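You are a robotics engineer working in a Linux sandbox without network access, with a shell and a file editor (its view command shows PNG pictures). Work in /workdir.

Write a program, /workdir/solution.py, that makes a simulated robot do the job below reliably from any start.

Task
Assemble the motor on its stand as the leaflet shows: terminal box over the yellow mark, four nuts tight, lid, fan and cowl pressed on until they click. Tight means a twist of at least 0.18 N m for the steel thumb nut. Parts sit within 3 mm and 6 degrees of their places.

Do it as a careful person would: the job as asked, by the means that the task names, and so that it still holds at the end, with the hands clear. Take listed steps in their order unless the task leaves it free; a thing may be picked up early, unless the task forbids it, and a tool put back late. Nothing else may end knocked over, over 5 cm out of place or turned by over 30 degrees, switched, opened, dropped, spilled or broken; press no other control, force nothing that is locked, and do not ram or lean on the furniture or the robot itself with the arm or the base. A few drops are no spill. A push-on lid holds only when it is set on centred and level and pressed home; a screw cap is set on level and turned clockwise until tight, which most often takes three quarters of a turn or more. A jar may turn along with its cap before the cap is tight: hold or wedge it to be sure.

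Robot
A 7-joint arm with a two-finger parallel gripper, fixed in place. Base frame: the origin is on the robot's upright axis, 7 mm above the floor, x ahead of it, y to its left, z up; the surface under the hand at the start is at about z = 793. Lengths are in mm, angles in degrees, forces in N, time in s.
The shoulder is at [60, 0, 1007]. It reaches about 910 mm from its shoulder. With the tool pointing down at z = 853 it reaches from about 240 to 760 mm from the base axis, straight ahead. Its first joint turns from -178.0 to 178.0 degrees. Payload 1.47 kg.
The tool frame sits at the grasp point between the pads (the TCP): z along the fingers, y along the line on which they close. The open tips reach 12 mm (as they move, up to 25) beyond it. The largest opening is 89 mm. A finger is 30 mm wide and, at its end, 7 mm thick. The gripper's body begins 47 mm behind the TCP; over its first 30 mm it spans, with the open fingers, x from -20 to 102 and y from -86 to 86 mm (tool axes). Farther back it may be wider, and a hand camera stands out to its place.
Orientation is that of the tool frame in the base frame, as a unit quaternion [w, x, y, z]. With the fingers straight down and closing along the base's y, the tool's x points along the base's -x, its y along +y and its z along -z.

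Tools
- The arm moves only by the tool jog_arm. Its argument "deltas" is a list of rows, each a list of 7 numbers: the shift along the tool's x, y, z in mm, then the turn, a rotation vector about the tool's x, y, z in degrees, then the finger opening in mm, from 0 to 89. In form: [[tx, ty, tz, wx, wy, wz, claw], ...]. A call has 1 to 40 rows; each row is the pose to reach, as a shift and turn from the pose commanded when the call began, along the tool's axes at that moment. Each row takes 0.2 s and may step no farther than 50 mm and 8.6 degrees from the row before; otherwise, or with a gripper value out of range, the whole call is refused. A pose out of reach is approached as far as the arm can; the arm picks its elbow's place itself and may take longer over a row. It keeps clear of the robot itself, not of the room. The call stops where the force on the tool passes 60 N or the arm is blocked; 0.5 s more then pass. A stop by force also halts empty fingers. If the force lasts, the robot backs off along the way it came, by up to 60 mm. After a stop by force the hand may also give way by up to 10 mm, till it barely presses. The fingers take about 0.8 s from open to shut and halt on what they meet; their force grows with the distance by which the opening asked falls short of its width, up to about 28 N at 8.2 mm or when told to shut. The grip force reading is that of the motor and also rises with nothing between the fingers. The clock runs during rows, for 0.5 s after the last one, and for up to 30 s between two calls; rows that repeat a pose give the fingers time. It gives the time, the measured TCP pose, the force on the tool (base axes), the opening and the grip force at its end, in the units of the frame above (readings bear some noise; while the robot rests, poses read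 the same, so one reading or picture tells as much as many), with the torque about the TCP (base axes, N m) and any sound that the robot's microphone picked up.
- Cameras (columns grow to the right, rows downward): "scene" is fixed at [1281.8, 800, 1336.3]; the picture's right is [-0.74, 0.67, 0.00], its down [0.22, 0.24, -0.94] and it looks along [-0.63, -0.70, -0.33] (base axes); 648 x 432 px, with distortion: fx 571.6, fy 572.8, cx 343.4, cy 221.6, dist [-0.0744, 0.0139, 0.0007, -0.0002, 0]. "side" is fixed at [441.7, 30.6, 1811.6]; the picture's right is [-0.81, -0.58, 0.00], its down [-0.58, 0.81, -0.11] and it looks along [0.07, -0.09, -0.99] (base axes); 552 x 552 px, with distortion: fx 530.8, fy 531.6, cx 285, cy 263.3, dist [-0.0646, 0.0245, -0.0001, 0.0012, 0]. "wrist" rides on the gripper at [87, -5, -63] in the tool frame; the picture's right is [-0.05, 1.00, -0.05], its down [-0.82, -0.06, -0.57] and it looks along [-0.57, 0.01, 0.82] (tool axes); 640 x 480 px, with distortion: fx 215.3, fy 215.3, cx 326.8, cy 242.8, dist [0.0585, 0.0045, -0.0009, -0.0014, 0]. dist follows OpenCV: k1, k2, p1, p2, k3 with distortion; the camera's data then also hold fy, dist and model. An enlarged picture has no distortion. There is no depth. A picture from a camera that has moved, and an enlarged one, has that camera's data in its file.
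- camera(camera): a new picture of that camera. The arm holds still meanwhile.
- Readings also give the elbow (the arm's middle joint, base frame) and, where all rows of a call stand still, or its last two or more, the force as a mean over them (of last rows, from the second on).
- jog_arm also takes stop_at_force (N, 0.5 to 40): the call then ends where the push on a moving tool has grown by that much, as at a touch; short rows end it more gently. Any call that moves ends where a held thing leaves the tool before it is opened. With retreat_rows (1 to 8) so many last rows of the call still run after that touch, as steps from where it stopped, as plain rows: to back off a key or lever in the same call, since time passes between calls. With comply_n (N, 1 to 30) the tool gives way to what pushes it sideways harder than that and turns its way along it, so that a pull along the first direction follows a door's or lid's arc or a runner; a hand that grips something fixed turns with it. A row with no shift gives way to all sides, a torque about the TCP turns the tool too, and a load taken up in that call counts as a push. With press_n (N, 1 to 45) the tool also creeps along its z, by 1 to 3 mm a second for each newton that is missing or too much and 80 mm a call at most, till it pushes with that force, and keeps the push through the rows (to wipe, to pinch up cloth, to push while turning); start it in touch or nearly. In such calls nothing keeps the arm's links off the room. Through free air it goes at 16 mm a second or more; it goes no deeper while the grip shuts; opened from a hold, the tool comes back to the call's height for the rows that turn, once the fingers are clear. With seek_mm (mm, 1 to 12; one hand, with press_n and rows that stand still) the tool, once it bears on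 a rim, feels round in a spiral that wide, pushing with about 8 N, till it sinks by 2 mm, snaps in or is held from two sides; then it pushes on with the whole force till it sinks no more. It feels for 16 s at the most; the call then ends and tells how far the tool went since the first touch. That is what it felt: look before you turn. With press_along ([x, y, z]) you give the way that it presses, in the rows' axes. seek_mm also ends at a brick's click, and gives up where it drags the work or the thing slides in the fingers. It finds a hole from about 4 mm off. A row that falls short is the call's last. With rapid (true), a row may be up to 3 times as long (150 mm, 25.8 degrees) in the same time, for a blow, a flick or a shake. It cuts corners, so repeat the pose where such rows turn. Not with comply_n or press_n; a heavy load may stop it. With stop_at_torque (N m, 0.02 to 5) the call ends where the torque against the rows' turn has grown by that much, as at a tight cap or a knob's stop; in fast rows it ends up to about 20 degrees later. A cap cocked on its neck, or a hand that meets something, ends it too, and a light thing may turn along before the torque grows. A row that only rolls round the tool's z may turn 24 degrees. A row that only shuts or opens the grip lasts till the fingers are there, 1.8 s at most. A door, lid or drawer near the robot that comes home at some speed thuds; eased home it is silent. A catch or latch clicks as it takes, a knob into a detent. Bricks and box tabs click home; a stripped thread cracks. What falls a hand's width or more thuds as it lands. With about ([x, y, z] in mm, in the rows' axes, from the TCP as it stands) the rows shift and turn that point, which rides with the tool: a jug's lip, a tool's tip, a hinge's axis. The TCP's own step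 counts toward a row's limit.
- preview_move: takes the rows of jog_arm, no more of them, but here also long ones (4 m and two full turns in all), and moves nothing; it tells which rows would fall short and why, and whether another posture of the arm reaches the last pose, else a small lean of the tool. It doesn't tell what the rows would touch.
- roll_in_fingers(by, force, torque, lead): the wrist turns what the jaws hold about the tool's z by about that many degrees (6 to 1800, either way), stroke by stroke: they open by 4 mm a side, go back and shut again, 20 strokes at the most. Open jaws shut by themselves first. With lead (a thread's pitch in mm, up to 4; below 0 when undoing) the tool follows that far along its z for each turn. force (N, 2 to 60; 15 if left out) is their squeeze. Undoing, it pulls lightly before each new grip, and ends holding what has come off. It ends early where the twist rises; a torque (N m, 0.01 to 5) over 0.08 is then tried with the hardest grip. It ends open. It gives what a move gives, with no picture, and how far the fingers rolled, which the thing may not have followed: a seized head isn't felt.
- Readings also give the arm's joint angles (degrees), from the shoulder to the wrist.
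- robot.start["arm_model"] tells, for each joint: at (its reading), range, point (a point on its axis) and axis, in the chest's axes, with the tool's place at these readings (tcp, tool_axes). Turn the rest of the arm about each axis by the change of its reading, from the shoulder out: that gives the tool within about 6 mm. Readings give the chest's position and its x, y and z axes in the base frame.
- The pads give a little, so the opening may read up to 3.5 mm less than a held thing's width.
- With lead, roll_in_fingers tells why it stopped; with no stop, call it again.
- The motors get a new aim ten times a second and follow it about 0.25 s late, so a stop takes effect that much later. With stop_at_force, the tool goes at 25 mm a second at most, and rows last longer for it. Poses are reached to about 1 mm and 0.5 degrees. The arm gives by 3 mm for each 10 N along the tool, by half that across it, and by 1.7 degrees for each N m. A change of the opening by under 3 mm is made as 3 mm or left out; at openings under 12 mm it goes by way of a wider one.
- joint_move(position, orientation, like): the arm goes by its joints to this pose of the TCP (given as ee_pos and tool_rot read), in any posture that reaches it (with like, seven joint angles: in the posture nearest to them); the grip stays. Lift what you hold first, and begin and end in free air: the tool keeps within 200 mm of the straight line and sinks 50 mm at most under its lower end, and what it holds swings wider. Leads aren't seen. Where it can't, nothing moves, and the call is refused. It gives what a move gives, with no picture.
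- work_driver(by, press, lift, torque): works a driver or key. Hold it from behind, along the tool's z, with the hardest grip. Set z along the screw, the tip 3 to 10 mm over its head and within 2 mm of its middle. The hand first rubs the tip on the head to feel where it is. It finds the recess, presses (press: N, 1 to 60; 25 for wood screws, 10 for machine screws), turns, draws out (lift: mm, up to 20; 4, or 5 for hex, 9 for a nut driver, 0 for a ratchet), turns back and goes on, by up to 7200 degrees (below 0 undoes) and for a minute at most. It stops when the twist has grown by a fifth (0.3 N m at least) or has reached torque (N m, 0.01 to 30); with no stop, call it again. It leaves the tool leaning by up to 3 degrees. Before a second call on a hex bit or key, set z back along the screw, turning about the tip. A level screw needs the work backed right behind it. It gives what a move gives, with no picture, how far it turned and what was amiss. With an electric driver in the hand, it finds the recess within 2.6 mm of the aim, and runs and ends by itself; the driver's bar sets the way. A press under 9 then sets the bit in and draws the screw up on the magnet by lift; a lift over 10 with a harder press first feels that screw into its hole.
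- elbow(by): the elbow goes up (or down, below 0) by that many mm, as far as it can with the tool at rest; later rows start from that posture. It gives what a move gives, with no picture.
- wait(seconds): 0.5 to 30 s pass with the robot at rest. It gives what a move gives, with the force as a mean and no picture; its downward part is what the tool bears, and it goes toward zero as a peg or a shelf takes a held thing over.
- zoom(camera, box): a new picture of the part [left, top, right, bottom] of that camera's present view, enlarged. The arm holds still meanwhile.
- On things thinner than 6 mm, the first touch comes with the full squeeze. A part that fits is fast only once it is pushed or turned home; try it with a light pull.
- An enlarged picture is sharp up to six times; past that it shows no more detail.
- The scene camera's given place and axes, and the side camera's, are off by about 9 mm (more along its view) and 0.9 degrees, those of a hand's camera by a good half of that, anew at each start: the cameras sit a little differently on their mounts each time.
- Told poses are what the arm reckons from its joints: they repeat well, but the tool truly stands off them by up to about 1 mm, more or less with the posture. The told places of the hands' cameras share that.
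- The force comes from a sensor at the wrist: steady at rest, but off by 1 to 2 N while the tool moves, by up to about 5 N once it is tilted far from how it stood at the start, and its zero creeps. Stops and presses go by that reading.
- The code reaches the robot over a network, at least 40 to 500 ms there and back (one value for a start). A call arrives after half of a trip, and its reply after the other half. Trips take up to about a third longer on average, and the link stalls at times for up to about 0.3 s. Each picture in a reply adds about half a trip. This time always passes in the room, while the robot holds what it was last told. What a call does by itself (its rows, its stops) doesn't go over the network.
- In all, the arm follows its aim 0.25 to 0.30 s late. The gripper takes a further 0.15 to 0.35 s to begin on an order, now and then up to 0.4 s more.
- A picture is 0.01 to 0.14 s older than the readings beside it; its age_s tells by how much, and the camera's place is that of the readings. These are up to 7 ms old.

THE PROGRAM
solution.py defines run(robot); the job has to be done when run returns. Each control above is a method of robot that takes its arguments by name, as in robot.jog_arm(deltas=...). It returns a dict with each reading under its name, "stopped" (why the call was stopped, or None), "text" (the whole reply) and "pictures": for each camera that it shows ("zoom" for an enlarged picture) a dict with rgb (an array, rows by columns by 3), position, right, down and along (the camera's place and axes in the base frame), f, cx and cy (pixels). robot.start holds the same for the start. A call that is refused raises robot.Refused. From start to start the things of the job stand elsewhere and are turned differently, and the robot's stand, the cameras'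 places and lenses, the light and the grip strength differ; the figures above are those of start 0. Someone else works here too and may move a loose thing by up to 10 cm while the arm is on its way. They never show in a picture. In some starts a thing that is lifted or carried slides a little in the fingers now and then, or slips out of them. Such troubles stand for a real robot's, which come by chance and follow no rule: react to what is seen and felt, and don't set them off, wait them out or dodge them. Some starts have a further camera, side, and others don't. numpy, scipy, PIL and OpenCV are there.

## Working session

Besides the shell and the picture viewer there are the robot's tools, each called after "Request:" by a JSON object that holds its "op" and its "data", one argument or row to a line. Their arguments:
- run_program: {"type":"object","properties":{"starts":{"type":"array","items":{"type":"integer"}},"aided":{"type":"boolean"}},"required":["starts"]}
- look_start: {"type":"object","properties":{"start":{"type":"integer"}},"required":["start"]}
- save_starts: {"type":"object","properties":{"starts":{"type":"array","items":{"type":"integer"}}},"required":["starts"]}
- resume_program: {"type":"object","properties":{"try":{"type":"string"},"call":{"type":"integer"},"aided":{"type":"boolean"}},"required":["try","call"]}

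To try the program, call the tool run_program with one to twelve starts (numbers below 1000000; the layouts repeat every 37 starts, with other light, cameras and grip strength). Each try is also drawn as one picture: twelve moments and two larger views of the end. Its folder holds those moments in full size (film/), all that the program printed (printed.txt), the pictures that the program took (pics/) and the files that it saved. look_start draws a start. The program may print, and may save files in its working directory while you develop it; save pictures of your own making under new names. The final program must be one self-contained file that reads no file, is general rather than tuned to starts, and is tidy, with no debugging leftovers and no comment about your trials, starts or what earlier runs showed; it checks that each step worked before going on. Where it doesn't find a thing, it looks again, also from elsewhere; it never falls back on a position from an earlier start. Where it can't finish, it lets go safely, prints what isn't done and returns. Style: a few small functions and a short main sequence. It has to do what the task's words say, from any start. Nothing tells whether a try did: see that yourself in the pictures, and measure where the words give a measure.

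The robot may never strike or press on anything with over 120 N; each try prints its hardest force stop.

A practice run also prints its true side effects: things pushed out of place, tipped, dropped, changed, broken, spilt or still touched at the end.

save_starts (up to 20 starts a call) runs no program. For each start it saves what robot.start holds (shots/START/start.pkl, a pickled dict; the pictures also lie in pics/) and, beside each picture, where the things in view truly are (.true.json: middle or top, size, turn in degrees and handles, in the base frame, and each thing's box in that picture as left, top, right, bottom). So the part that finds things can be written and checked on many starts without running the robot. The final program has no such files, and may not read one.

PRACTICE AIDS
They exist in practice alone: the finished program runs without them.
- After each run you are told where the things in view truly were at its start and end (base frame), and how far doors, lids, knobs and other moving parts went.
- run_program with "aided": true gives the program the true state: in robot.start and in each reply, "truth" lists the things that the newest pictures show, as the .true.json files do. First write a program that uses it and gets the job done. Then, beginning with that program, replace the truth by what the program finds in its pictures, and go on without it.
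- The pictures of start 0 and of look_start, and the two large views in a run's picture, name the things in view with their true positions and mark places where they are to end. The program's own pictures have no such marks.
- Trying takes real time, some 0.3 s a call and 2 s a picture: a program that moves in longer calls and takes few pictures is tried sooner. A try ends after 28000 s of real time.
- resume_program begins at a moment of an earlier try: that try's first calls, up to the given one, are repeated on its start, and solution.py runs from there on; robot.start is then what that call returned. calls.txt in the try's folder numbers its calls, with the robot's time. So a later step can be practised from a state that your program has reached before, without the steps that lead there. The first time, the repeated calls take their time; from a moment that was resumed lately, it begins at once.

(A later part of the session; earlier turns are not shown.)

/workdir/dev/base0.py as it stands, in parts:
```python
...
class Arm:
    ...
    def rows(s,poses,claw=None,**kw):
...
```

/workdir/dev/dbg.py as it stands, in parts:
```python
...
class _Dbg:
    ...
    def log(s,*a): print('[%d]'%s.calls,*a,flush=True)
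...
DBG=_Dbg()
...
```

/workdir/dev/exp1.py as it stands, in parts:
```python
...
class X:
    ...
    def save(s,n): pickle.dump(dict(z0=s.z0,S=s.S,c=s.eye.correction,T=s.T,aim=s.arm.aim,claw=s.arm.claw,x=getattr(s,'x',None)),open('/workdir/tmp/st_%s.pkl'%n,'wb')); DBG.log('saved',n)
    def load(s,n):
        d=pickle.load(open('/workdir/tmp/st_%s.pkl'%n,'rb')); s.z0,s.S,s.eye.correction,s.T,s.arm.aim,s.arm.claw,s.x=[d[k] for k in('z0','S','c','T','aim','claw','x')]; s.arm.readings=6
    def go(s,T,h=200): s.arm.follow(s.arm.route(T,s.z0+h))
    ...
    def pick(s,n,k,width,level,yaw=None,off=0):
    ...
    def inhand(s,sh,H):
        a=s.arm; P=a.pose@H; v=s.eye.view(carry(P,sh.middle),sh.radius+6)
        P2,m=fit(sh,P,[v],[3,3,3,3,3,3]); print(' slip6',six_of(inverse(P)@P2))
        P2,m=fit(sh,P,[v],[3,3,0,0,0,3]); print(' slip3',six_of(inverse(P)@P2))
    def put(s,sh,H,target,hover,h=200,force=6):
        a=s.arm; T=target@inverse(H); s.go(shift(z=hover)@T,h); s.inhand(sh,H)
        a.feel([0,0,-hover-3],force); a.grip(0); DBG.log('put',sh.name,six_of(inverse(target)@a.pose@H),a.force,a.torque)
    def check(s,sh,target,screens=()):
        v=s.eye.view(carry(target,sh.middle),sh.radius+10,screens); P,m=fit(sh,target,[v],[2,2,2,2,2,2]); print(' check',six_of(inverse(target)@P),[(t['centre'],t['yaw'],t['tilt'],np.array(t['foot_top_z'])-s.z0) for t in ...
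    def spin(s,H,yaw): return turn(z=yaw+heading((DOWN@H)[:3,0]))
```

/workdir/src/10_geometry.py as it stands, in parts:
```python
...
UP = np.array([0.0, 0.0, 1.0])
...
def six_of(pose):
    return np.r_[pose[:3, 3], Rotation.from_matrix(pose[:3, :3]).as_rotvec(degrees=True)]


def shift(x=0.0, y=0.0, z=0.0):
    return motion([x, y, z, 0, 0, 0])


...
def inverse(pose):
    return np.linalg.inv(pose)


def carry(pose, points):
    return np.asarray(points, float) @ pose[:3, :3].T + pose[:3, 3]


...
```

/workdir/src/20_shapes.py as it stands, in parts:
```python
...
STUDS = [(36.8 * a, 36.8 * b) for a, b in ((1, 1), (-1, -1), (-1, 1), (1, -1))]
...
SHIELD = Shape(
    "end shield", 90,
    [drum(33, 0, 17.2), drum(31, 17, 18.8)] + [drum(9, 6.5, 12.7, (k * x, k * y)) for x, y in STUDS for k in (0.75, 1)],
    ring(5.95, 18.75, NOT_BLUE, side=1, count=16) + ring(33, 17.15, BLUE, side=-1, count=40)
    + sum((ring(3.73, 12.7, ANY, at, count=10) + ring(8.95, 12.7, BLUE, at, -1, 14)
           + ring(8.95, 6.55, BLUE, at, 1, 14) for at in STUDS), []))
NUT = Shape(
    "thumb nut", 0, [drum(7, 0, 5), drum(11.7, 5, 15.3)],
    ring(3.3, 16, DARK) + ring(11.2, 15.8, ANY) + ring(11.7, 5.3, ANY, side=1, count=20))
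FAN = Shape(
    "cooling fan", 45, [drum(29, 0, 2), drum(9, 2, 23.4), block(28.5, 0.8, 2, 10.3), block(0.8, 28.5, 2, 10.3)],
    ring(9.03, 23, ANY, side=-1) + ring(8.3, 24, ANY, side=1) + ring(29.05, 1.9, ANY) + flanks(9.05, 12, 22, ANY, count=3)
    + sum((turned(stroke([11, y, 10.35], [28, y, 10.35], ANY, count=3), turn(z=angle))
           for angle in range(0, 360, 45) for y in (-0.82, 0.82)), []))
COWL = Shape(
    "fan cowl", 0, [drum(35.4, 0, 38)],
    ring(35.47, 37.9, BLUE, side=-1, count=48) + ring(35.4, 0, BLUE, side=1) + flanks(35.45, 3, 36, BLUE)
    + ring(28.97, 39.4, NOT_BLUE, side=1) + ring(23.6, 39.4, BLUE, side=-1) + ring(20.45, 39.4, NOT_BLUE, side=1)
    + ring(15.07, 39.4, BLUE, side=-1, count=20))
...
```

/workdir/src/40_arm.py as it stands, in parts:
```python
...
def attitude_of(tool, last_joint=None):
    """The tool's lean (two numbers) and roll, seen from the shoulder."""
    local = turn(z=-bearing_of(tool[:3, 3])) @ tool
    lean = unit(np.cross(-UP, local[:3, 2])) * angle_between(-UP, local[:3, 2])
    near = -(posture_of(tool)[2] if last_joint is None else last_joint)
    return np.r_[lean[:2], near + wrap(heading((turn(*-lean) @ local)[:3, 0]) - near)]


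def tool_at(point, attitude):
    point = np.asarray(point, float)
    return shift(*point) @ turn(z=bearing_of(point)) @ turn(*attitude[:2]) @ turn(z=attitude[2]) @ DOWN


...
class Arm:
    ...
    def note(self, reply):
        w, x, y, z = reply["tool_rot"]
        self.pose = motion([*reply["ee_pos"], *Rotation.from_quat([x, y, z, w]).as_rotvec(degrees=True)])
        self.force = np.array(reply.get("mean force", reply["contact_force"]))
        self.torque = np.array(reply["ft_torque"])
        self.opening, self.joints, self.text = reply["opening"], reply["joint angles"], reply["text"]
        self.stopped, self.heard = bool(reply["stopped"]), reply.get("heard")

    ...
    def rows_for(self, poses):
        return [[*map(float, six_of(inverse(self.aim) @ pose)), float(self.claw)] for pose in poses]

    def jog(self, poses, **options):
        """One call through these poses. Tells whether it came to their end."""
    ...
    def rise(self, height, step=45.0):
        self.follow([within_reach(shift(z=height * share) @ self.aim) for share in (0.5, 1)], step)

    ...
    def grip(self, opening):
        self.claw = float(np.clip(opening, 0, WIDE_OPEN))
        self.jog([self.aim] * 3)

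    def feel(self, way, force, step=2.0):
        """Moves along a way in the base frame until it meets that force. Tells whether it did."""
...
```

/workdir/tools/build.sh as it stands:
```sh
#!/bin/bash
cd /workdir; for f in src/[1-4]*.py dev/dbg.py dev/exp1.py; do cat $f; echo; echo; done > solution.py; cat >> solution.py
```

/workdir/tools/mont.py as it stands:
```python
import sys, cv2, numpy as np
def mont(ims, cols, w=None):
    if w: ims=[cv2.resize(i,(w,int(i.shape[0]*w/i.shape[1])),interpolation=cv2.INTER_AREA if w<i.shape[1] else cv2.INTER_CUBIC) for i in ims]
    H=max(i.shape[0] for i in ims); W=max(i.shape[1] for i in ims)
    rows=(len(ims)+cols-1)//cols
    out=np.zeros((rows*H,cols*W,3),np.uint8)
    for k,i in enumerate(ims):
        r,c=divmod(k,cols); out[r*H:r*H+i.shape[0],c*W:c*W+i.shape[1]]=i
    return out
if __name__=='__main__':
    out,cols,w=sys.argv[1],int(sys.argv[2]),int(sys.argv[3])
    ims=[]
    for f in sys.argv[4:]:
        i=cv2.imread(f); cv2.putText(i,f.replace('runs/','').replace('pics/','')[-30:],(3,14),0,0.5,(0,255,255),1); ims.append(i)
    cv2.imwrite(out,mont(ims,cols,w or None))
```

View /workdir/tmp/m.png

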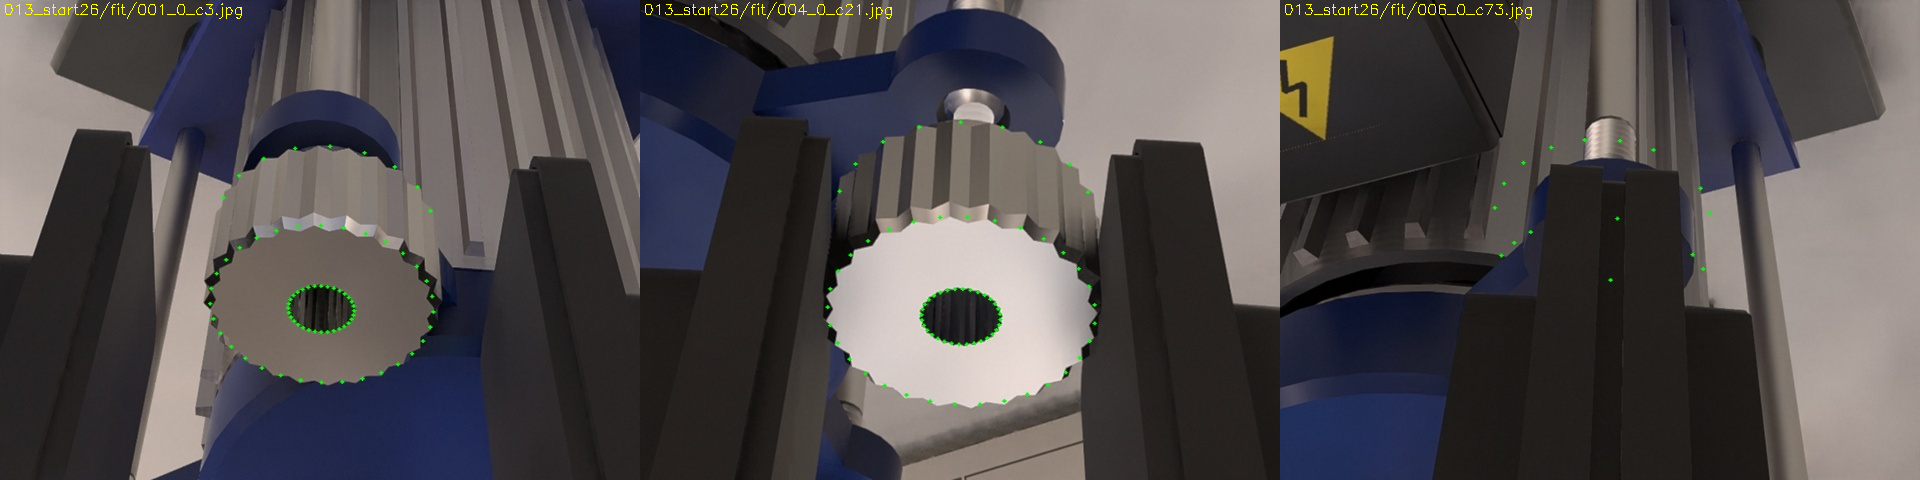

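View /workdir/runs/013_start26/film.png

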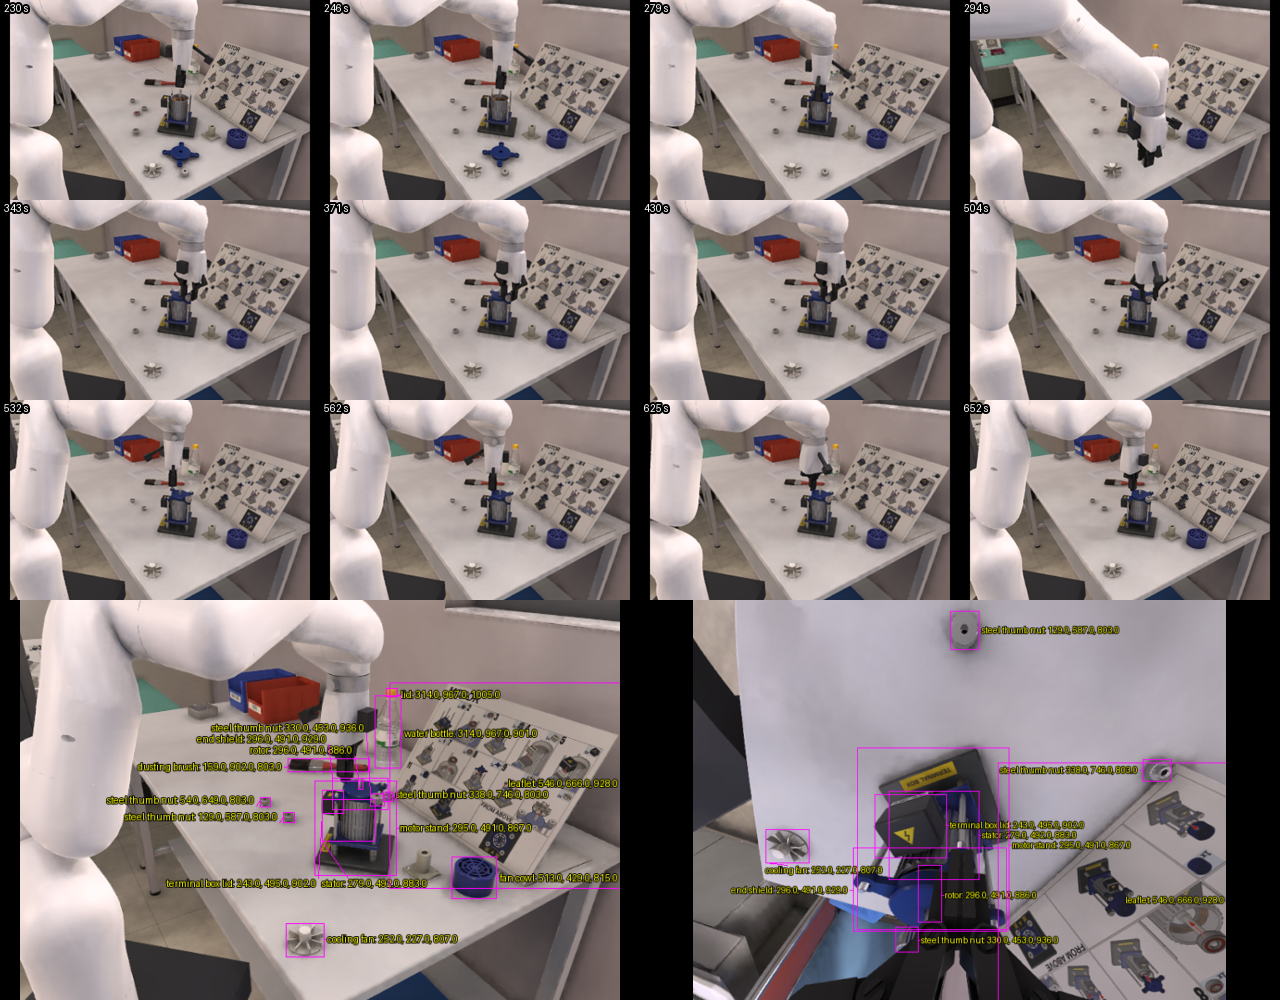

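```bash
cd /workdir; ls -la --time-style=full-iso runs/013_start26 runs/012_start26 | head -30; sed -n '185,190p' runs/012_start26/calls.txt; ls runs/004_start26/pics runs/005_start26/pics | grep png | head -70 | tr '\n' ' '
```

```text
runs/012_start26:
total 1552
drwxr-xr-x  5 agent agent    4096 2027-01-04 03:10:54.082716779 +0000 .
drwxr-xr-x 13 agent agent    4096 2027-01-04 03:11:24.250718051 +0000 ..
-rw-r--r--  1 agent agent    3711 1970-01-01 00:00:00.000000000 +0000 calls.txt
drwxr-xr-x  2 agent agent    4096 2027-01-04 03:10:54.070716778 +0000 film
-rw-r--r--  1 agent agent 1504240 1970-01-01 00:00:00.000000000 +0000 film.png
drwxr-xr-x  2 agent agent    4096 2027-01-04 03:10:36.158716023 +0000 fit
drwxr-xr-x  2 agent agent    4096 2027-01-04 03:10:36.124612085 +0000 pics
-rw-r--r--  1 agent agent    5083 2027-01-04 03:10:36.162395832 +0000 printed.txt
-rw-r--r--  1 agent agent   33565 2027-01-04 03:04:24.322934672 +0000 solution.py
-rw-r--r--  1 agent agent    8982 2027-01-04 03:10:36.130716022 +0000 trace.txt

runs/013_start26:
total 1532
drwxr-xr-x  5 agent agent    4096 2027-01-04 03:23:25.558748475 +0000 .
drwxr-xr-x 13 agent agent    4096 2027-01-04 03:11:24.250718051 +0000 ..
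-rw-r--r--  1 agent agent    5162 1970-01-01 00:00:00.000000000 +0000 calls.txt
drwxr-xr-x  2 agent agent    4096 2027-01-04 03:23:25.530748474 +0000 film
-rw-r--r--  1 agent agent 1478976 1970-01-01 00:00:00.000000000 +0000 film.png
drwxr-xr-x  2 agent agent    4096 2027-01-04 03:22:58.342747327 +0000 fit
drwxr-xr-x  2 agent agent    4096 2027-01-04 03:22:58.304428433 +0000 pics
-rw-r--r--  1 agent agent    2880 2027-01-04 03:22:58.348379725 +0000 printed.txt
-rw-r--r--  1 agent agent   33635 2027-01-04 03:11:24.258172633 +0000 solution.py
-rw-r--r--  1 agent agent   13003 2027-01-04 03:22:58.310747325 +0000 trace.txt
185 297.6 s zoom
186 299.9 s jog_arm
187 301.1 s jog_arm
188 301.2 s zoom
189 302.5 s jog_arm
190 304.0 s jog_arm
000_scene.png 000_side.png 000_wrist.png 004_zoom.png 006_zoom.png 009_zoom.png 011_zoom.png 014_zoom.png 015_zoom.png 016_zoom.png 021_zoom.png 025_zoom.png 027_zoom.png 032_zoom.png 036_zoom.png 038_zoom.png 043_zoom.png 047_zoom.png 049_zoom.png 054_zoom.png 058_zoom.png 060_zoom.png 065_zoom.png 069_zoom.png 071_zoom.png 076_zoom.png 080_zoom.png 082_zoom.png 087_zoom.png 091_zoom.png 093_zoom.png 098_zoom.png 102_zoom.png 104_zoom.png 109_zoom.png 113_zoom.png 115_zoom.png 000_scene.png 000_side.png 000_wrist.png 004_zoom.png 006_zoom.png 009_zoom.png 011_zoom.png 013_zoom.png 016_zoom.png 018_zoom.png 021_zoom.png 023_zoom.png 024_zoom.png 025_zoom.png 028_zoom.png 030_zoom.png 033_zoom.png 035_zoom.png 036_zoom.png 042_zoom.png 044_zoom.png 047_zoom.png 049_zoom.png 050_zoom.png 057_zoom.png 058_wrist.png 060_zoom.png 061_wrist.png 063_zoom.png 064_wrist.png 067_zoom.png 068_wrist.png 069_zoom.png 
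```

```bash
cd /workdir && python3 tools/mont.py tmp/m.png 6 320 runs/003_start0/pics/*zoom.png runs/005_start26/pics/0{18,21,23,24,25,28,30,33,35,36}_zoom.png runs/006_start26/pics/*zoom.png 2>&1 | tail -1; ls runs/003_start0/pics runs/006_start26/pics | grep png | tr '\n' ' '
```

```text
000_scene.png 000_side.png 000_wrist.png 001_zoom.png 002_zoom.png 003_zoom.png 004_zoom.png 005_zoom.png 007_wrist.png 000_scene.png 000_side.png 000_wrist.png 002_zoom.png 005_zoom.png 007_zoom.png 011_zoom.png 017_zoom.png 018_zoom.png 026_zoom.png 029_zoom.png 031_zoom.png 032_zoom.png 039_zoom.png 042_zoom.png 044_zoom.png 045_zoom.png 
```

View /workdir/tmp/m.png

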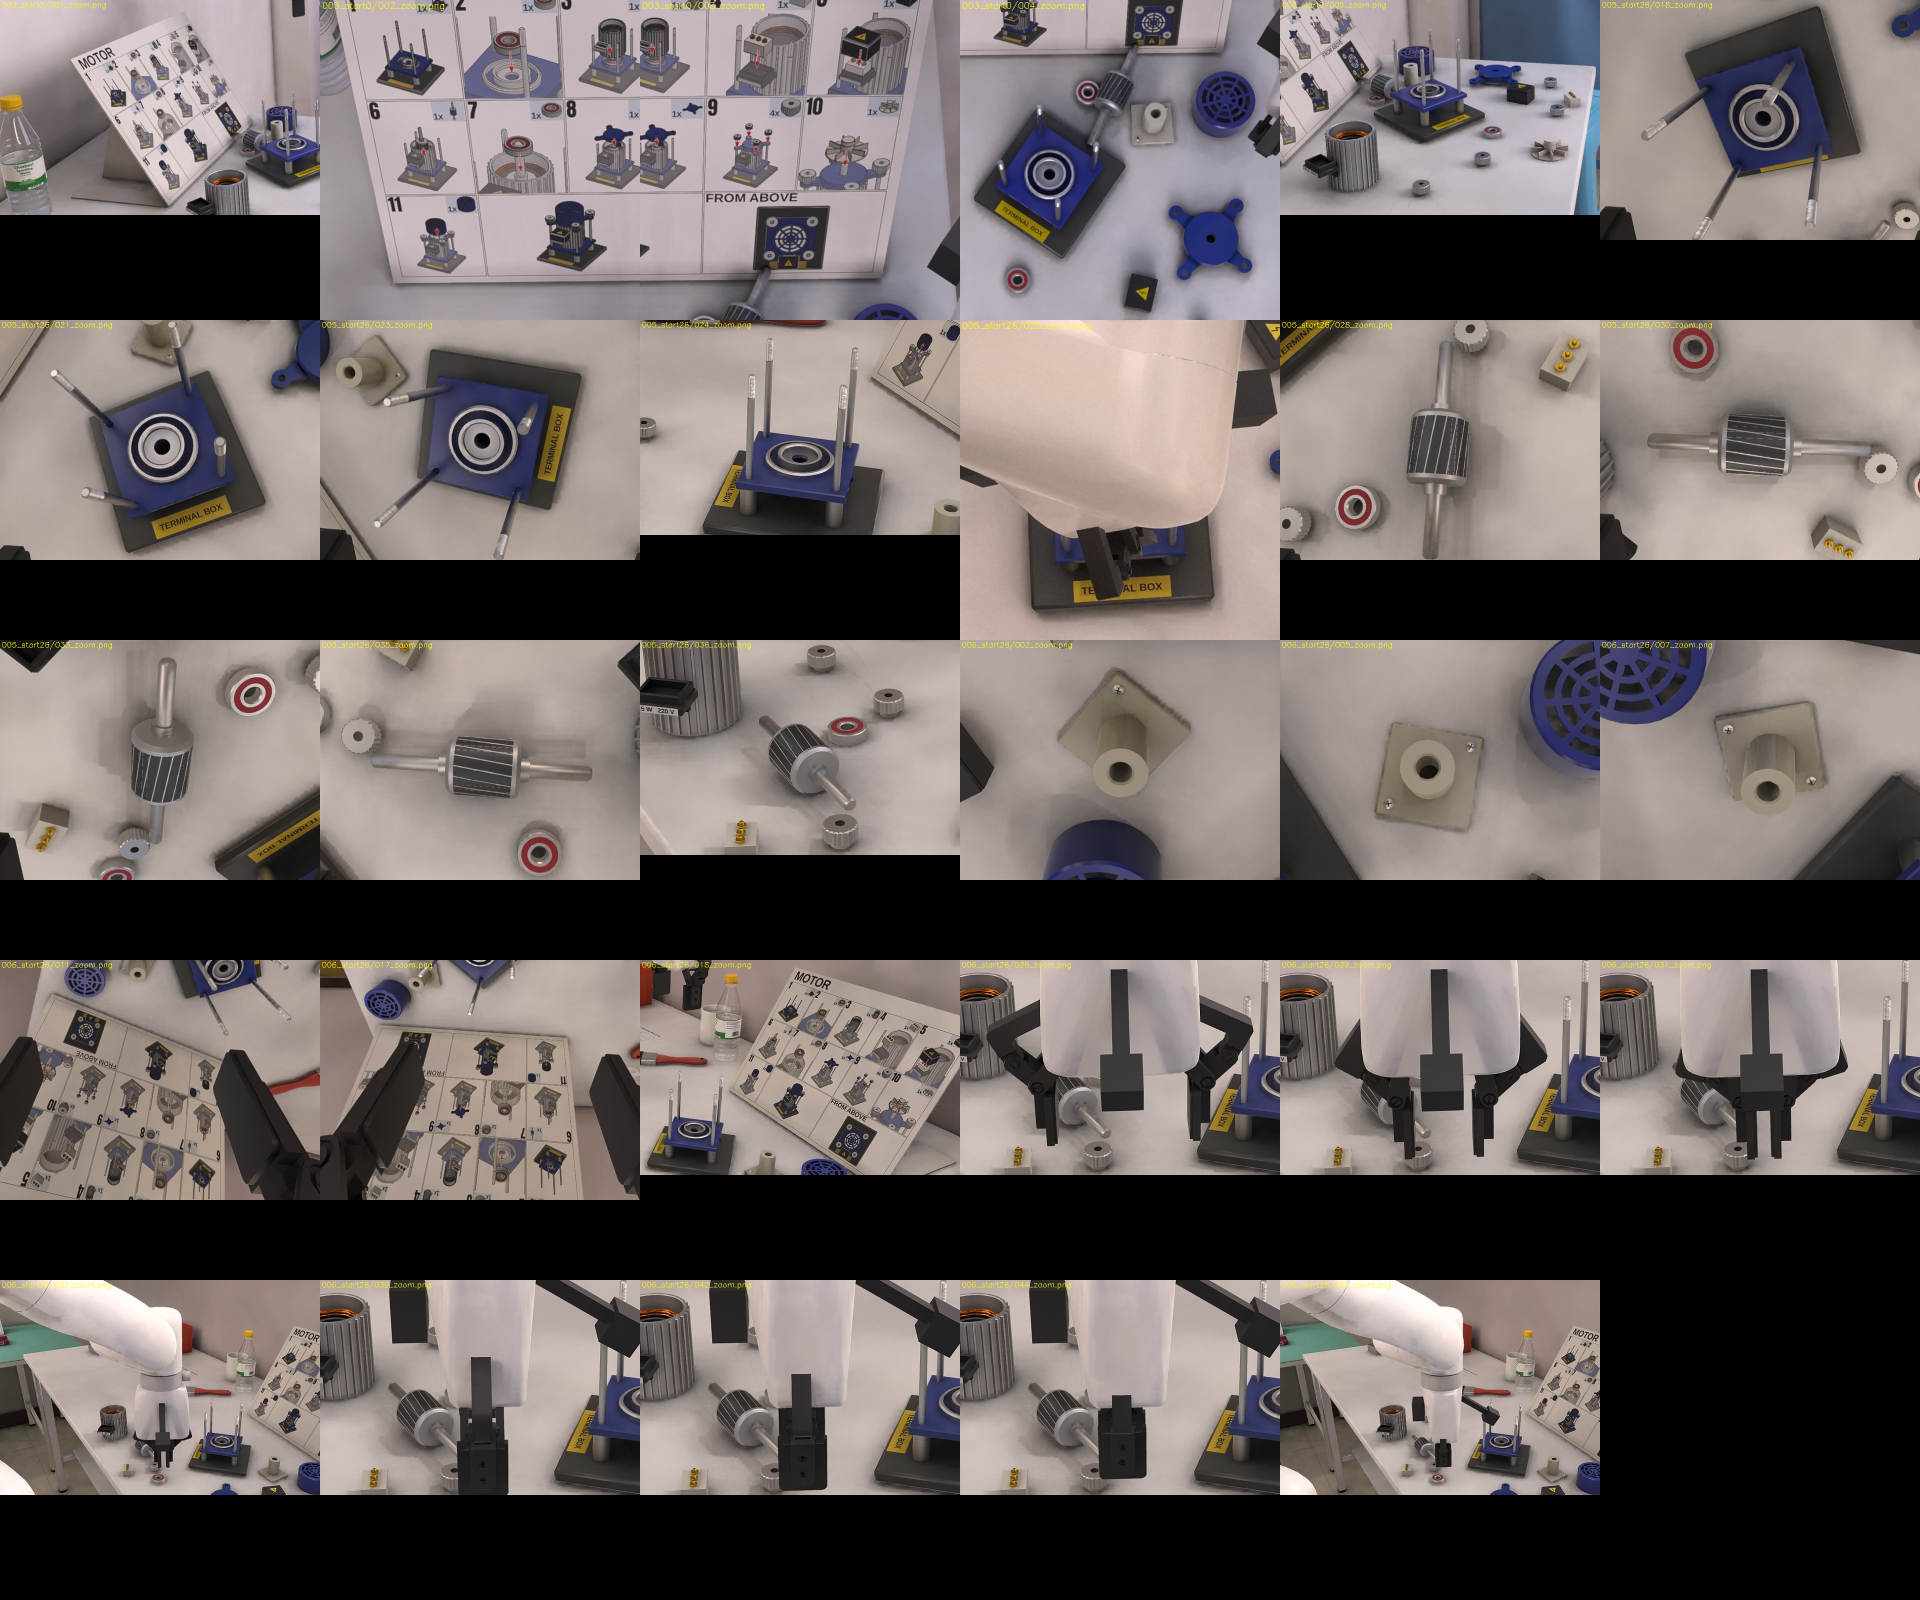

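```bash
cd /workdir && tools/build.sh <<'EOF'
def run(robot):
    s=X(robot); a=s.arm; s.load('m'); S=s.S; P,H=s.x
    def stroke(k,z,r0,by,tq,step=23):
        c=carry(S,[*STUDS[k],z+33.3]); n=int(np.ceil(by/step))
        ok=a.jog([tool_at(c-UP*by*i/n/360,[0,0,r0-by*i/n]) for i in range(1,n+1)],stop_at_torque=tq)
        r=attitude_of(a.pose,a.joints[6])[2]
        DBG.log(k,'z %.2f turned %.0f'%(z,r0-r),ok,a.force,a.torque[2],np.round(a.joints)[[2,6]]); return ok,z-(r0-r)/360
    def back(k,z,r1=160):
        c=carry(S,[*STUDS[k],z+33.3]); r0=attitude_of(a.pose,a.joints[6])[2]; n=int(abs(r1-r0)/23)+1
        a.claw=32; rows=a.rows_for([a.aim]+[tool_at(c,[0,0,r0+(r1-r0)*i/n]) for i in range(1,n+1)]); rows.append(rows[-1][:6]+[0]); a.claw=0
        a.note(s.r.jog_arm(deltas=rows)); a.aim=tool_at(c,[0,0,r1])
    Z={}
    for k,src in ((0,None),(1,1),(2,0),(3,2)):
        if src is not None:
            H=s.pick('steel thumb nut',src,23,8.5,[60])
            tg=S@shift(*STUDS[k],140); T=tool_at(tg[:3,3],[0,0,160]); T[:3,3]+=tg[:3,3]-(T@H)[:3,3]; s.put(NUT,H,T@H,12,240,4)
        z=140; r0=attitude_of(a.pose,a.joints[6])[2]
        ok,z=stroke(k,z-1,r0,r0+160,0.1); z+=1; DBG.log('pull',a.feel([0,0,5],3,1),a.pose[2,3]-s.z0-33.3)
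        low=134.6 if k%2==0 else 132
        while ok and z>low+.1:
            back(k,z); ok,z=stroke(k,z,160,min(320,(z-low)*360),0.08,23 if z>135 else 12)
        Z[k]=z; a.grip(32); s.check(NUT,S@shift(*STUDS[k],134)); a.rise(30)
    s.save('n')
    for p in range(2):
      for k in (0,2,1,3):
        T=tool_at(carry(S,[*STUDS[k],134+33.3]),[0,0,100]); s.go(T,200); a.grip(0)
        ok,Z[k]=stroke(k,Z[k],100,240 if p==0 else 80,0.22,6 if p==0 else 2); a.grip(0); print('   rest',a.torque[2]); a.grip(32)
    a.rise(40); s.check(SHIELD,S@shift(z=121)); s.save('o')
    H=s.pick('cooling fan',0,18,12,[0]); tg=S@shift(z=143.5)@s.spin(H,90)
    s.put(FAN,H,tg,24,240,4); s.x=(P,H); s.save('p')
    for f in (6,10,15,20,25):
        a.jog([a.aim]*5,press_n=f,comply_n=2); DBG.log(f,six_of(inverse(tg)@a.pose@H),a.force,a.torque)
        if a.clicks: break
    s.inhand(FAN,H); a.grip(30); a.rise(40); s.check(FAN,tg); s.save('q'); a.clicks=0
    H=s.pick('fan cowl',0,71,18,[90]); tg=S@shift(z=133)@s.spin(H,90)
    s.put(COWL,H,tg,42,270,4); s.x=(P,H); s.save('r')
    for f in (6,10,15,20,25,30):
        a.jog([a.aim]*5,press_n=f); DBG.log(f,six_of(inverse(tg)@a.pose@H),a.force,a.torque)
        if a.clicks: break
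    s.inhand(COWL,H); a.grip(82); a.rise(50); s.check(COWL,tg); s.save('s')
EOF
```

```text
(no output)
```

Request:
{"op": "resume_program", "data": {
  "try": "012_start26",
  "call": 188,
  "aided": true
}}

```text
start 26: the program ran to its end; ended at 778 s after 198 calls; force stops 0; side effects: none; picture: runs/014_start26/film.png
truly, at the start (base frame, mm): ball bearing middle [108.0, 545.0, 799.0], turned 82.0 degrees; ball bearing middle [165.0, 368.0, 799.0], turned -6.0 degrees; stator middle [-16.0, 533.0, 835.0], turned 1.0 degrees; rotor middle [98.0, 474.0, 813.0], turned 45.0 degrees; end shield middle [327.0, 313.0, 804.0], turned -41.0 degrees; terminal board middle [86.0, 379.0, 806.0], turned 108.0 degrees; steel thumb nut middle [129.0, 587.0, 803.0], turned -64.0 degrees; steel thumb nut middle [145.0, 407.0, 803.0], turned 131.0 degrees; steel thumb nut middle [54.0, 649.0, 803.0], turned 25.0 degrees; steel thumb nut middle [350.0, 232.0, 803.0], turned 104.0 degrees; terminal box lid middle [425.0, 355.0, 808.0], turned -157.0 degrees; cooling fan middle [252.0, 227.0, 807.0], turned -16.0 degrees; fan cowl middle [513.0, 429.0, 815.0], turned -167.0 degrees; motor stand middle [295.0, 491.0, 867.0], turned -92.0 degrees
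truly, at the end (base frame, mm): ball bearing middle [295.0, 491.0, 915.0], turned 24.0 degrees; stator middle [279.0, 492.0, 883.0], turned -95.0 degrees; rotor middle [296.0, 491.0, 886.0], turned 111.0 degrees; end shield middle [296.0, 491.0, 925.0], turned -92.0 degrees; steel thumb nut middle [333.0, 526.0, 937.0], turned 13.0 degrees; steel thumb nut middle [260.0, 529.0, 937.0], turned 179.0 degrees; steel thumb nut middle [257.0, 456.0, 937.0], turned 84.0 degrees; steel thumb nut middle [330.0, 453.0, 937.0], turned 75.0 degrees; terminal box lid middle [243.0, 495.0, 902.0], turned -94.0 degrees; cooling fan middle [296.0, 491.0, 952.0], turned -69.0 degrees; fan cowl middle [296.0, 491.0, 950.0], turned 58.0 degrees; motor stand middle [295.0, 491.0, 867.0], turned -92.0 degrees; leaflet middle [546.0, 666.0, 928.0], turned -50.0 degrees
4  0.2 ] [0.03 0.07 0.03]
[166] saved p
[167] 6 [-0.59  0.4   1.2  -0.05  0.21 -0.11] [-1.17 -1.34  5.36] [-0.08  0.1   0.03]
[168] 10 [-0.71  0.44  1.2  -0.09  0.11 -0.11] [-1.33 -2.01  9.07] [-0.14  0.14  0.03]
[169] 15 [-0.86  0.45  1.1   0.21  0.23 -0.11] [-1.45 -2.52 14.07] [-0.16  0.14  0.04]
[170] 20 [-1.    0.36  1.    0.31  0.19 -0.11] [-1.38 -2.82 18.66] [-0.25  0.15  0.03]
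[171] 25 [-0.93  0.5   0.9   0.7   0.53 -0.12] [-1.21 -2.51 24.02] [-0.18  0.04  0.03]
[172] fit022 cooling fan [298.15 491.22 941.68] yaw -69.7 tilt 0.4 match 0.75
 slip6 [ 1.14  2.15  2.26 -0.91 -0.16 -0.4 ]
[172] fit023 cooling fan [296.12 491.52 939.4 ] yaw -70.0 tilt 0.9 match 0.66
 slip3 [ 0.16  0.34 -0.    0.01 -0.01 -0.75]
[175] fit024 cooling fan [296.76 490.73 940.65] yaw -69.0 tilt 2.2 match 0.72
 check [ 0.2   1.16  2.15 -1.91  1.06  0.23] [([296.0, 491.0, 952.0], -69.0, 0, array([145., 169.]))]
[175] saved q
[178] fit025 fan cowl [513.59 428.79 795.  ] yaw -167.0 tilt 0.0 match 0.74
[181] grip 70.4 [-0.38 -0.13  0.12]
[182] fit026 fan cowl [512.73 427.58 795.  ] yaw -167.0 tilt 0.0 match 0.40
H [  0.5   -0.18 -31.9   -0.46   0.17  59.66]
[184] lifted 70.4 [-0.2  -0.26 -0.73] [0.05 0.02 0.02]
[186] fit027 fan cowl [296.66 489.44 967.97] yaw 57.4 tilt 0.6 match 0.56
 slip6 [ 0.43 -0.7   0.57  0.32  0.39  0.  ]
[186] fit028 fan cowl [296.55 489.32 967.4 ] yaw 57.4 tilt 0.0 match 0.48
 slip3 [ 0.27 -0.68  0.    0.   -0.   -0.  ]
[188] put fan cowl [-0.55  0.46  2.4  -0.02  0.13  0.23] [-0.03  0.5  -0.03] [-0.02  0.    0.04]
[188] saved r
[189] 6 [-0.15  0.51  2.4  -0.06 -0.03  0.23] [-0.5  -0.39  3.73] [-0.09  0.    0.03]
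[190] 10 [ 0.1   0.32  2.3  -0.06 -0.03  0.23] [-0.85 -0.41  8.04] [-0.12  0.07  0.03]
[191] 15 [ 0.32  0.34  2.3  -0.06 -0.03  0.23] [-1.81 -2.61 13.14] [-0.28  0.13  0.03]
[192] 20 [ 0.38  0.42  2.2  -0.16 -0.09  0.23] [-2.57 -4.9  17.91] [-0.27  0.13  0.04]
[193] 25 [ 0.41  0.37  2.1  -0.26 -0.15  0.23] [-3.35 -7.25 22.91] [-0.34  0.11  0.04]
[194] 30 [ 0.81 -0.01 -4.89 -0.33 -0.46  0.23] [-2.85 -7.71 23.29] [-0.31  0.06  0.07]
[195] fit029 fan cowl [297.43 492.29 923.24] yaw 57.5 tilt 1.4 match 0.20
 slip6 [ 1.68 -0.56  0.11  0.5  -0.95 -0.  ]
[195] fit030 fan cowl [297.41 491.68 923.11] yaw 57.5 tilt 0.6 match 0.17
 slip3 [ 1.15 -0.87 -0.01  0.   -0.    0.04]
[198] fit031 fan cowl [295.91 490.97 930.66] yaw 57.3 tilt 0.1 match 0.67
 check [ 0.55  0.    2.66 -0.04  0.12  0.  ] [([296.0, 491.0, 950.0], 58.0, 0, array([135., 175.]))]
[198] saved s
```

```bash
cd /workdir; grep -v -e fit0 -e slip -e lifted -e '^H' runs/014_start26/printed.txt | head -90 | cut -c1-200; python3 tools/mont.py tmp/m.png 4 480 runs/014_start26/fit/0{17,19,20,22,24,26,27,31}_0*
```

```text
[2] 0 z 139.00 turned 99 True [-0.9 -0.4  3.4] 0.03 [-19. 158.]
[3] pull True 139.99999999999994
[5] 0 z 139.73 turned 320 True [-0.2  0.2  0.1] 0.0 [-17. 157.]
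[7] 0 z 138.84 turned 320 True [-0.4  1.   0.6] 0.03 [-17. 158.]
[9] 0 z 137.95 turned 320 True [-0.9  0.1 -0.2] 0.03 [-16. 158.]
[11] 0 z 137.06 turned 320 True [-0.1 -0.1  0.4] -0.02 [-14. 158.]
[13] 0 z 136.17 turned 320 True [-0.8  3.1  0. ] 0.02 [-19. 157.]
[15] 0 z 135.28 turned 245 True [-0.4  0.   0.2] -0.01 [-8. 83.]
 check [-0.7  -0.94 -0.3   0.35 -0.34  0.  ] [([330.0, 453.0, 937.0], -81.0, 0, array([134., 150.]))]
[25] grip 23.6 [-0.28 -0.05 -0.06]
[32] put thumb nut [-0.97 -0.55  0.   -0.03 -0.11  0.3 ] [-0.36  2.7   0.  ] [-0.03 -0.1   0.01]
[33] 1 z 139.00 turned 321 True [-1.3  2.4  2.4] 0.02 [-51. 146.]
[34] pull True 139.2
[36] 1 z 139.11 turned 320 True [-0.2  0.1  1.7] 0.01 [-51. 146.]
[38] 1 z 138.22 turned 320 True [-0.6  3.9 -0.2] 0.02 [-50. 146.]
[40] 1 z 137.33 turned 320 True [-0.7 -0.1  0.4] -0.01 [-49. 147.]
[42] 1 z 136.44 turned 320 True [-1.2  0.   0.4] 0.03 [-48. 147.]
[44] 1 z 135.55 turned 320 True [-0.7 -0.4  2.4] -0.01 [-48. 147.]
[46]    ! jog_arm {'stopped in row 25': 'the torque grew by the amount asked; the commanded pose is now the measured one'}
[46] 1 z 134.67 turned 283 False [-1.2 -0.2  0.1] -0.05 [-43. 112.]
 check [-0.35 -0.2  -0.81  0.53 -0.55  0.  ] [([260.0, 529.0, 937.0], 179.0, 0, array([134., 150.]))]
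[56] grip 24.0 [-0.35  0.08  0.74]
[63] put thumb nut [ 0.45  0.46 -0.   -0.01  0.11 -0.28] [-0.01 -0.07  0.76] [ 0.04 -0.03  0.  ]
[64] 2 z 139.00 turned 320 True [-0.6  0.7  2.7] 0.03 [-56. 142.]
[65] pull True 139.59999999999997
[67] 2 z 139.11 turned 320 True [-0.7 -2.   0.1] 0.0 [-55. 143.]
[69] 2 z 138.22 turned 320 True [-0.7  0.   0.4] -0.01 [-55. 143.]
[71] 2 z 137.33 turned 320 True [-1.4 -0.9  0.5] -0.02 [-54. 143.]
[73] 2 z 136.44 turned 320 True [-1.1  0.6  0.5] -0.01 [-55. 142.]
[75] 2 z 135.55 turned 320 True [-1.4 -0.8 -0.3] -0.02 [-55. 143.]
 check [-1.08  0.23  0.3  -0.06 -0.09 -0.  ] [([333.0, 526.0, 938.0], -104.0, 0, array([135., 151.])), ([260.0, 529.0, 937.0], 179.0, 0, array([134., 150.])), ([330.0, 453.0, 937.0], -81.0, 0, array([
[85] grip 24.0 [-0.48  0.25  0.41]
[92] put thumb nut [ 0.35 -0.19 -0.   -0.06 -0.25 -0.05] [ 1.72  3.1  -0.45] [0.08 0.04 0.02]
[93] 3 z 139.00 turned 320 True [-0.3  2.6  2.2] 0.03 [-19. 159.]
[94] pull True 139.7
[96] 3 z 139.11 turned 320 True [-0.4 -0.1  0.2] 0.0 [ -0. 160.]
[98] 3 z 138.22 turned 320 True [-0.3  0.1  0.1] 0.02 [  1. 160.]
[100] 3 z 137.33 turned 320 True [ 0.3 -0.3  0.4] 0.01 [ 11. 161.]
[102] 3 z 136.44 turned 320 True [ 0.4 -0.2  0.3] 0.02 [ 12. 161.]
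[104] 3 z 135.55 turned 320 True [ 0.5 -0.4  0.3] -0.02 [ 12. 161.]
[106]    ! jog_arm {'stopped in row 18': 'the torque grew by the amount asked; the commanded pose is now the measured one'}
[106] 3 z 134.66 turned 208 False [-0.4  0.5  0.2] -0.06 [16. 49.]
 check [ 0.15 -0.37 -0.07  0.52  0.07  0.  ] [([260.0, 529.0, 937.0], 179.0, 0, array([134., 150.])), ([257.0, 456.0, 937.0], 132.0, 0, array([134., 150.])), ([330.0, 453.0, 937.0], -81.0, 0, array([1
[109] saved n
[112]    ! jog_arm {'stopped in row 33': 'the torque grew by the amount asked; the commanded pose is now the measured one'}
[112] 0 z 134.60 turned 195 False [-2.  -2.4  0.1] -0.14 [ 8. 96.]
   rest -0.05
[118] 2 z 134.67 turned 240 True [-0.7 -1.1  1.2] 0.16 [ -5. 138.]
   rest 0.05
[124]    ! jog_arm {'stopped in row 3': 'the torque grew by the amount asked; the commanded pose is now the measured one'}
[124] 1 z 133.88 turned 5 False [0.  0.2 0.3] -0.31 [ 31. -88.]
   rest -0.17
[129]    ! jog_arm {'stopped in row 7': 'the torque grew by the amount asked; the commanded pose is now the measured one'}
[129] 3 z 134.09 turned 36 False [-0.6 -0.4  1.6] -0.11 [ 30. -61.]
   rest -0.01
[134]    ! jog_arm {'stopped in row 6': 'the torque grew by the amount asked; the commanded pose is now the measured one'}
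[134] 0 z 134.06 turned 10 False [-1.3 -1.6  1.6] -0.06 [ 28. -86.]
   rest 0.04
[139]    ! jog_arm {'stopped in row 3': 'the torque grew by the amount asked; the commanded pose is now the measured one'}
[139] 2 z 134.00 turned 3 False [0.3 2.3 0.3] -0.14 [ 30. -88.]
   rest -0.06
[144]    ! jog_arm {'stopped in row 3': 'the torque grew by the amount asked; the commanded pose is now the measured one'}
[144] 1 z 133.87 turned 3 False [-0.9  0.4  0.2] -0.26 [ 34. -88.]
   rest -0.07
[149]    ! jog_arm {'stopped in row 7': 'the torque grew by the amount asked; the commanded pose is now the measured one'}
[149] 3 z 133.99 turned 11 False [0.5 1.6 0.1] -0.06 [ 34. -86.]
   rest 0.03
 check [-0.17  1.44 -0.02  0.22 -0.8  -0.02] [([296.0, 491.0, 925.0], -92.0, 0, array([121., 140.]))]
[153] saved o
[159] grip 18.0 [-0.41 -0.43  0.29]
[166] put cooling fan [-0.42  0.36  1.3  -0.2   0.15 -0.11] [-0.77 -0.24  0.2 ] [0.03 0.07 0.03]
[166] saved p
[167] 6 [-0.59  0.4   1.2  -0.05  0.21 -0.11] [-1.17 -1.34  5.36] [-0.08  0.1   0.03]
[168] 10 [-0.71  0.44  1.2  -0.09  0.11 -0.11] [-1.33 -2.01  9.07] [-0.14  0.14  0.03]
[169] 15 [-0.86  0.45  1.1   0.21  0.23 -0.11] [-1.45 -2.52 14.07] [-0.16  0.14  0.04]
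[170] 20 [-1.    0.36  1.    0.31  0.19 -0.11] [-1.38 -2.82 18.66] [-0.25  0.15  0.03]
[171] 25 [-0.93  0.5   0.9   0.7   0.53 -0.12] [-1.21 -2.51 24.02] [-0.18  0.04  0.03]
 check [ 0.2   1.16  2.15 -1.91  1.06  0.23] [([296.0, 491.0, 952.0], -69.0, 0, array([145., 169.]))]
[175] saved q
[181] grip 70.4 [-0.38 -0.13  0.12]
[188] put fan cowl [-0.55  0.46  2.4  -0.02  0.13  0.23] [-0.03  0.5  -0.03] [-0.02  0.    0.04]
[188] saved r
[189] 6 [-0.15  0.51  2.4  -0.06 -0.03  0.23] [-0.5  -0.39  3.73] [-0.09  0.    0.03]
[190] 10 [ 0.1   0.32  2.3  -0.06 -0.03  0.23] [-0.85 -0.41  8.04] [-0.12  0.07  0.03]
[191] 15 [ 0.32  0.34  2.3  -0.06 -0.03  0.23] [-1.81 -2.61 13.14] [-0.28  0.13  0.03]
[192] 20 [ 0.38  0.42  2.2  -0.16 -0.09  0.23] [-2.57 -4.9  17.91] [-0.27  0.13  0.04]
[193] 25 [ 0.41  0.37  2.1  -0.26 -0.15  0.23] [-3.35 -7.25 22.91] [-0.34  0.11  0.04]
[194] 30 [ 0.81 -0.01 -4.89 -0.33 -0.46  0.23] [-2.85 -7.71 23.29] [-0.31  0.06  0.07]
 check [ 0.55  0.    2.66 -0.04  0.12  0.  ] [([296.0, 491.0, 950.0], 58.0, 0, array([135., 175.]))]
[198] saved s
```

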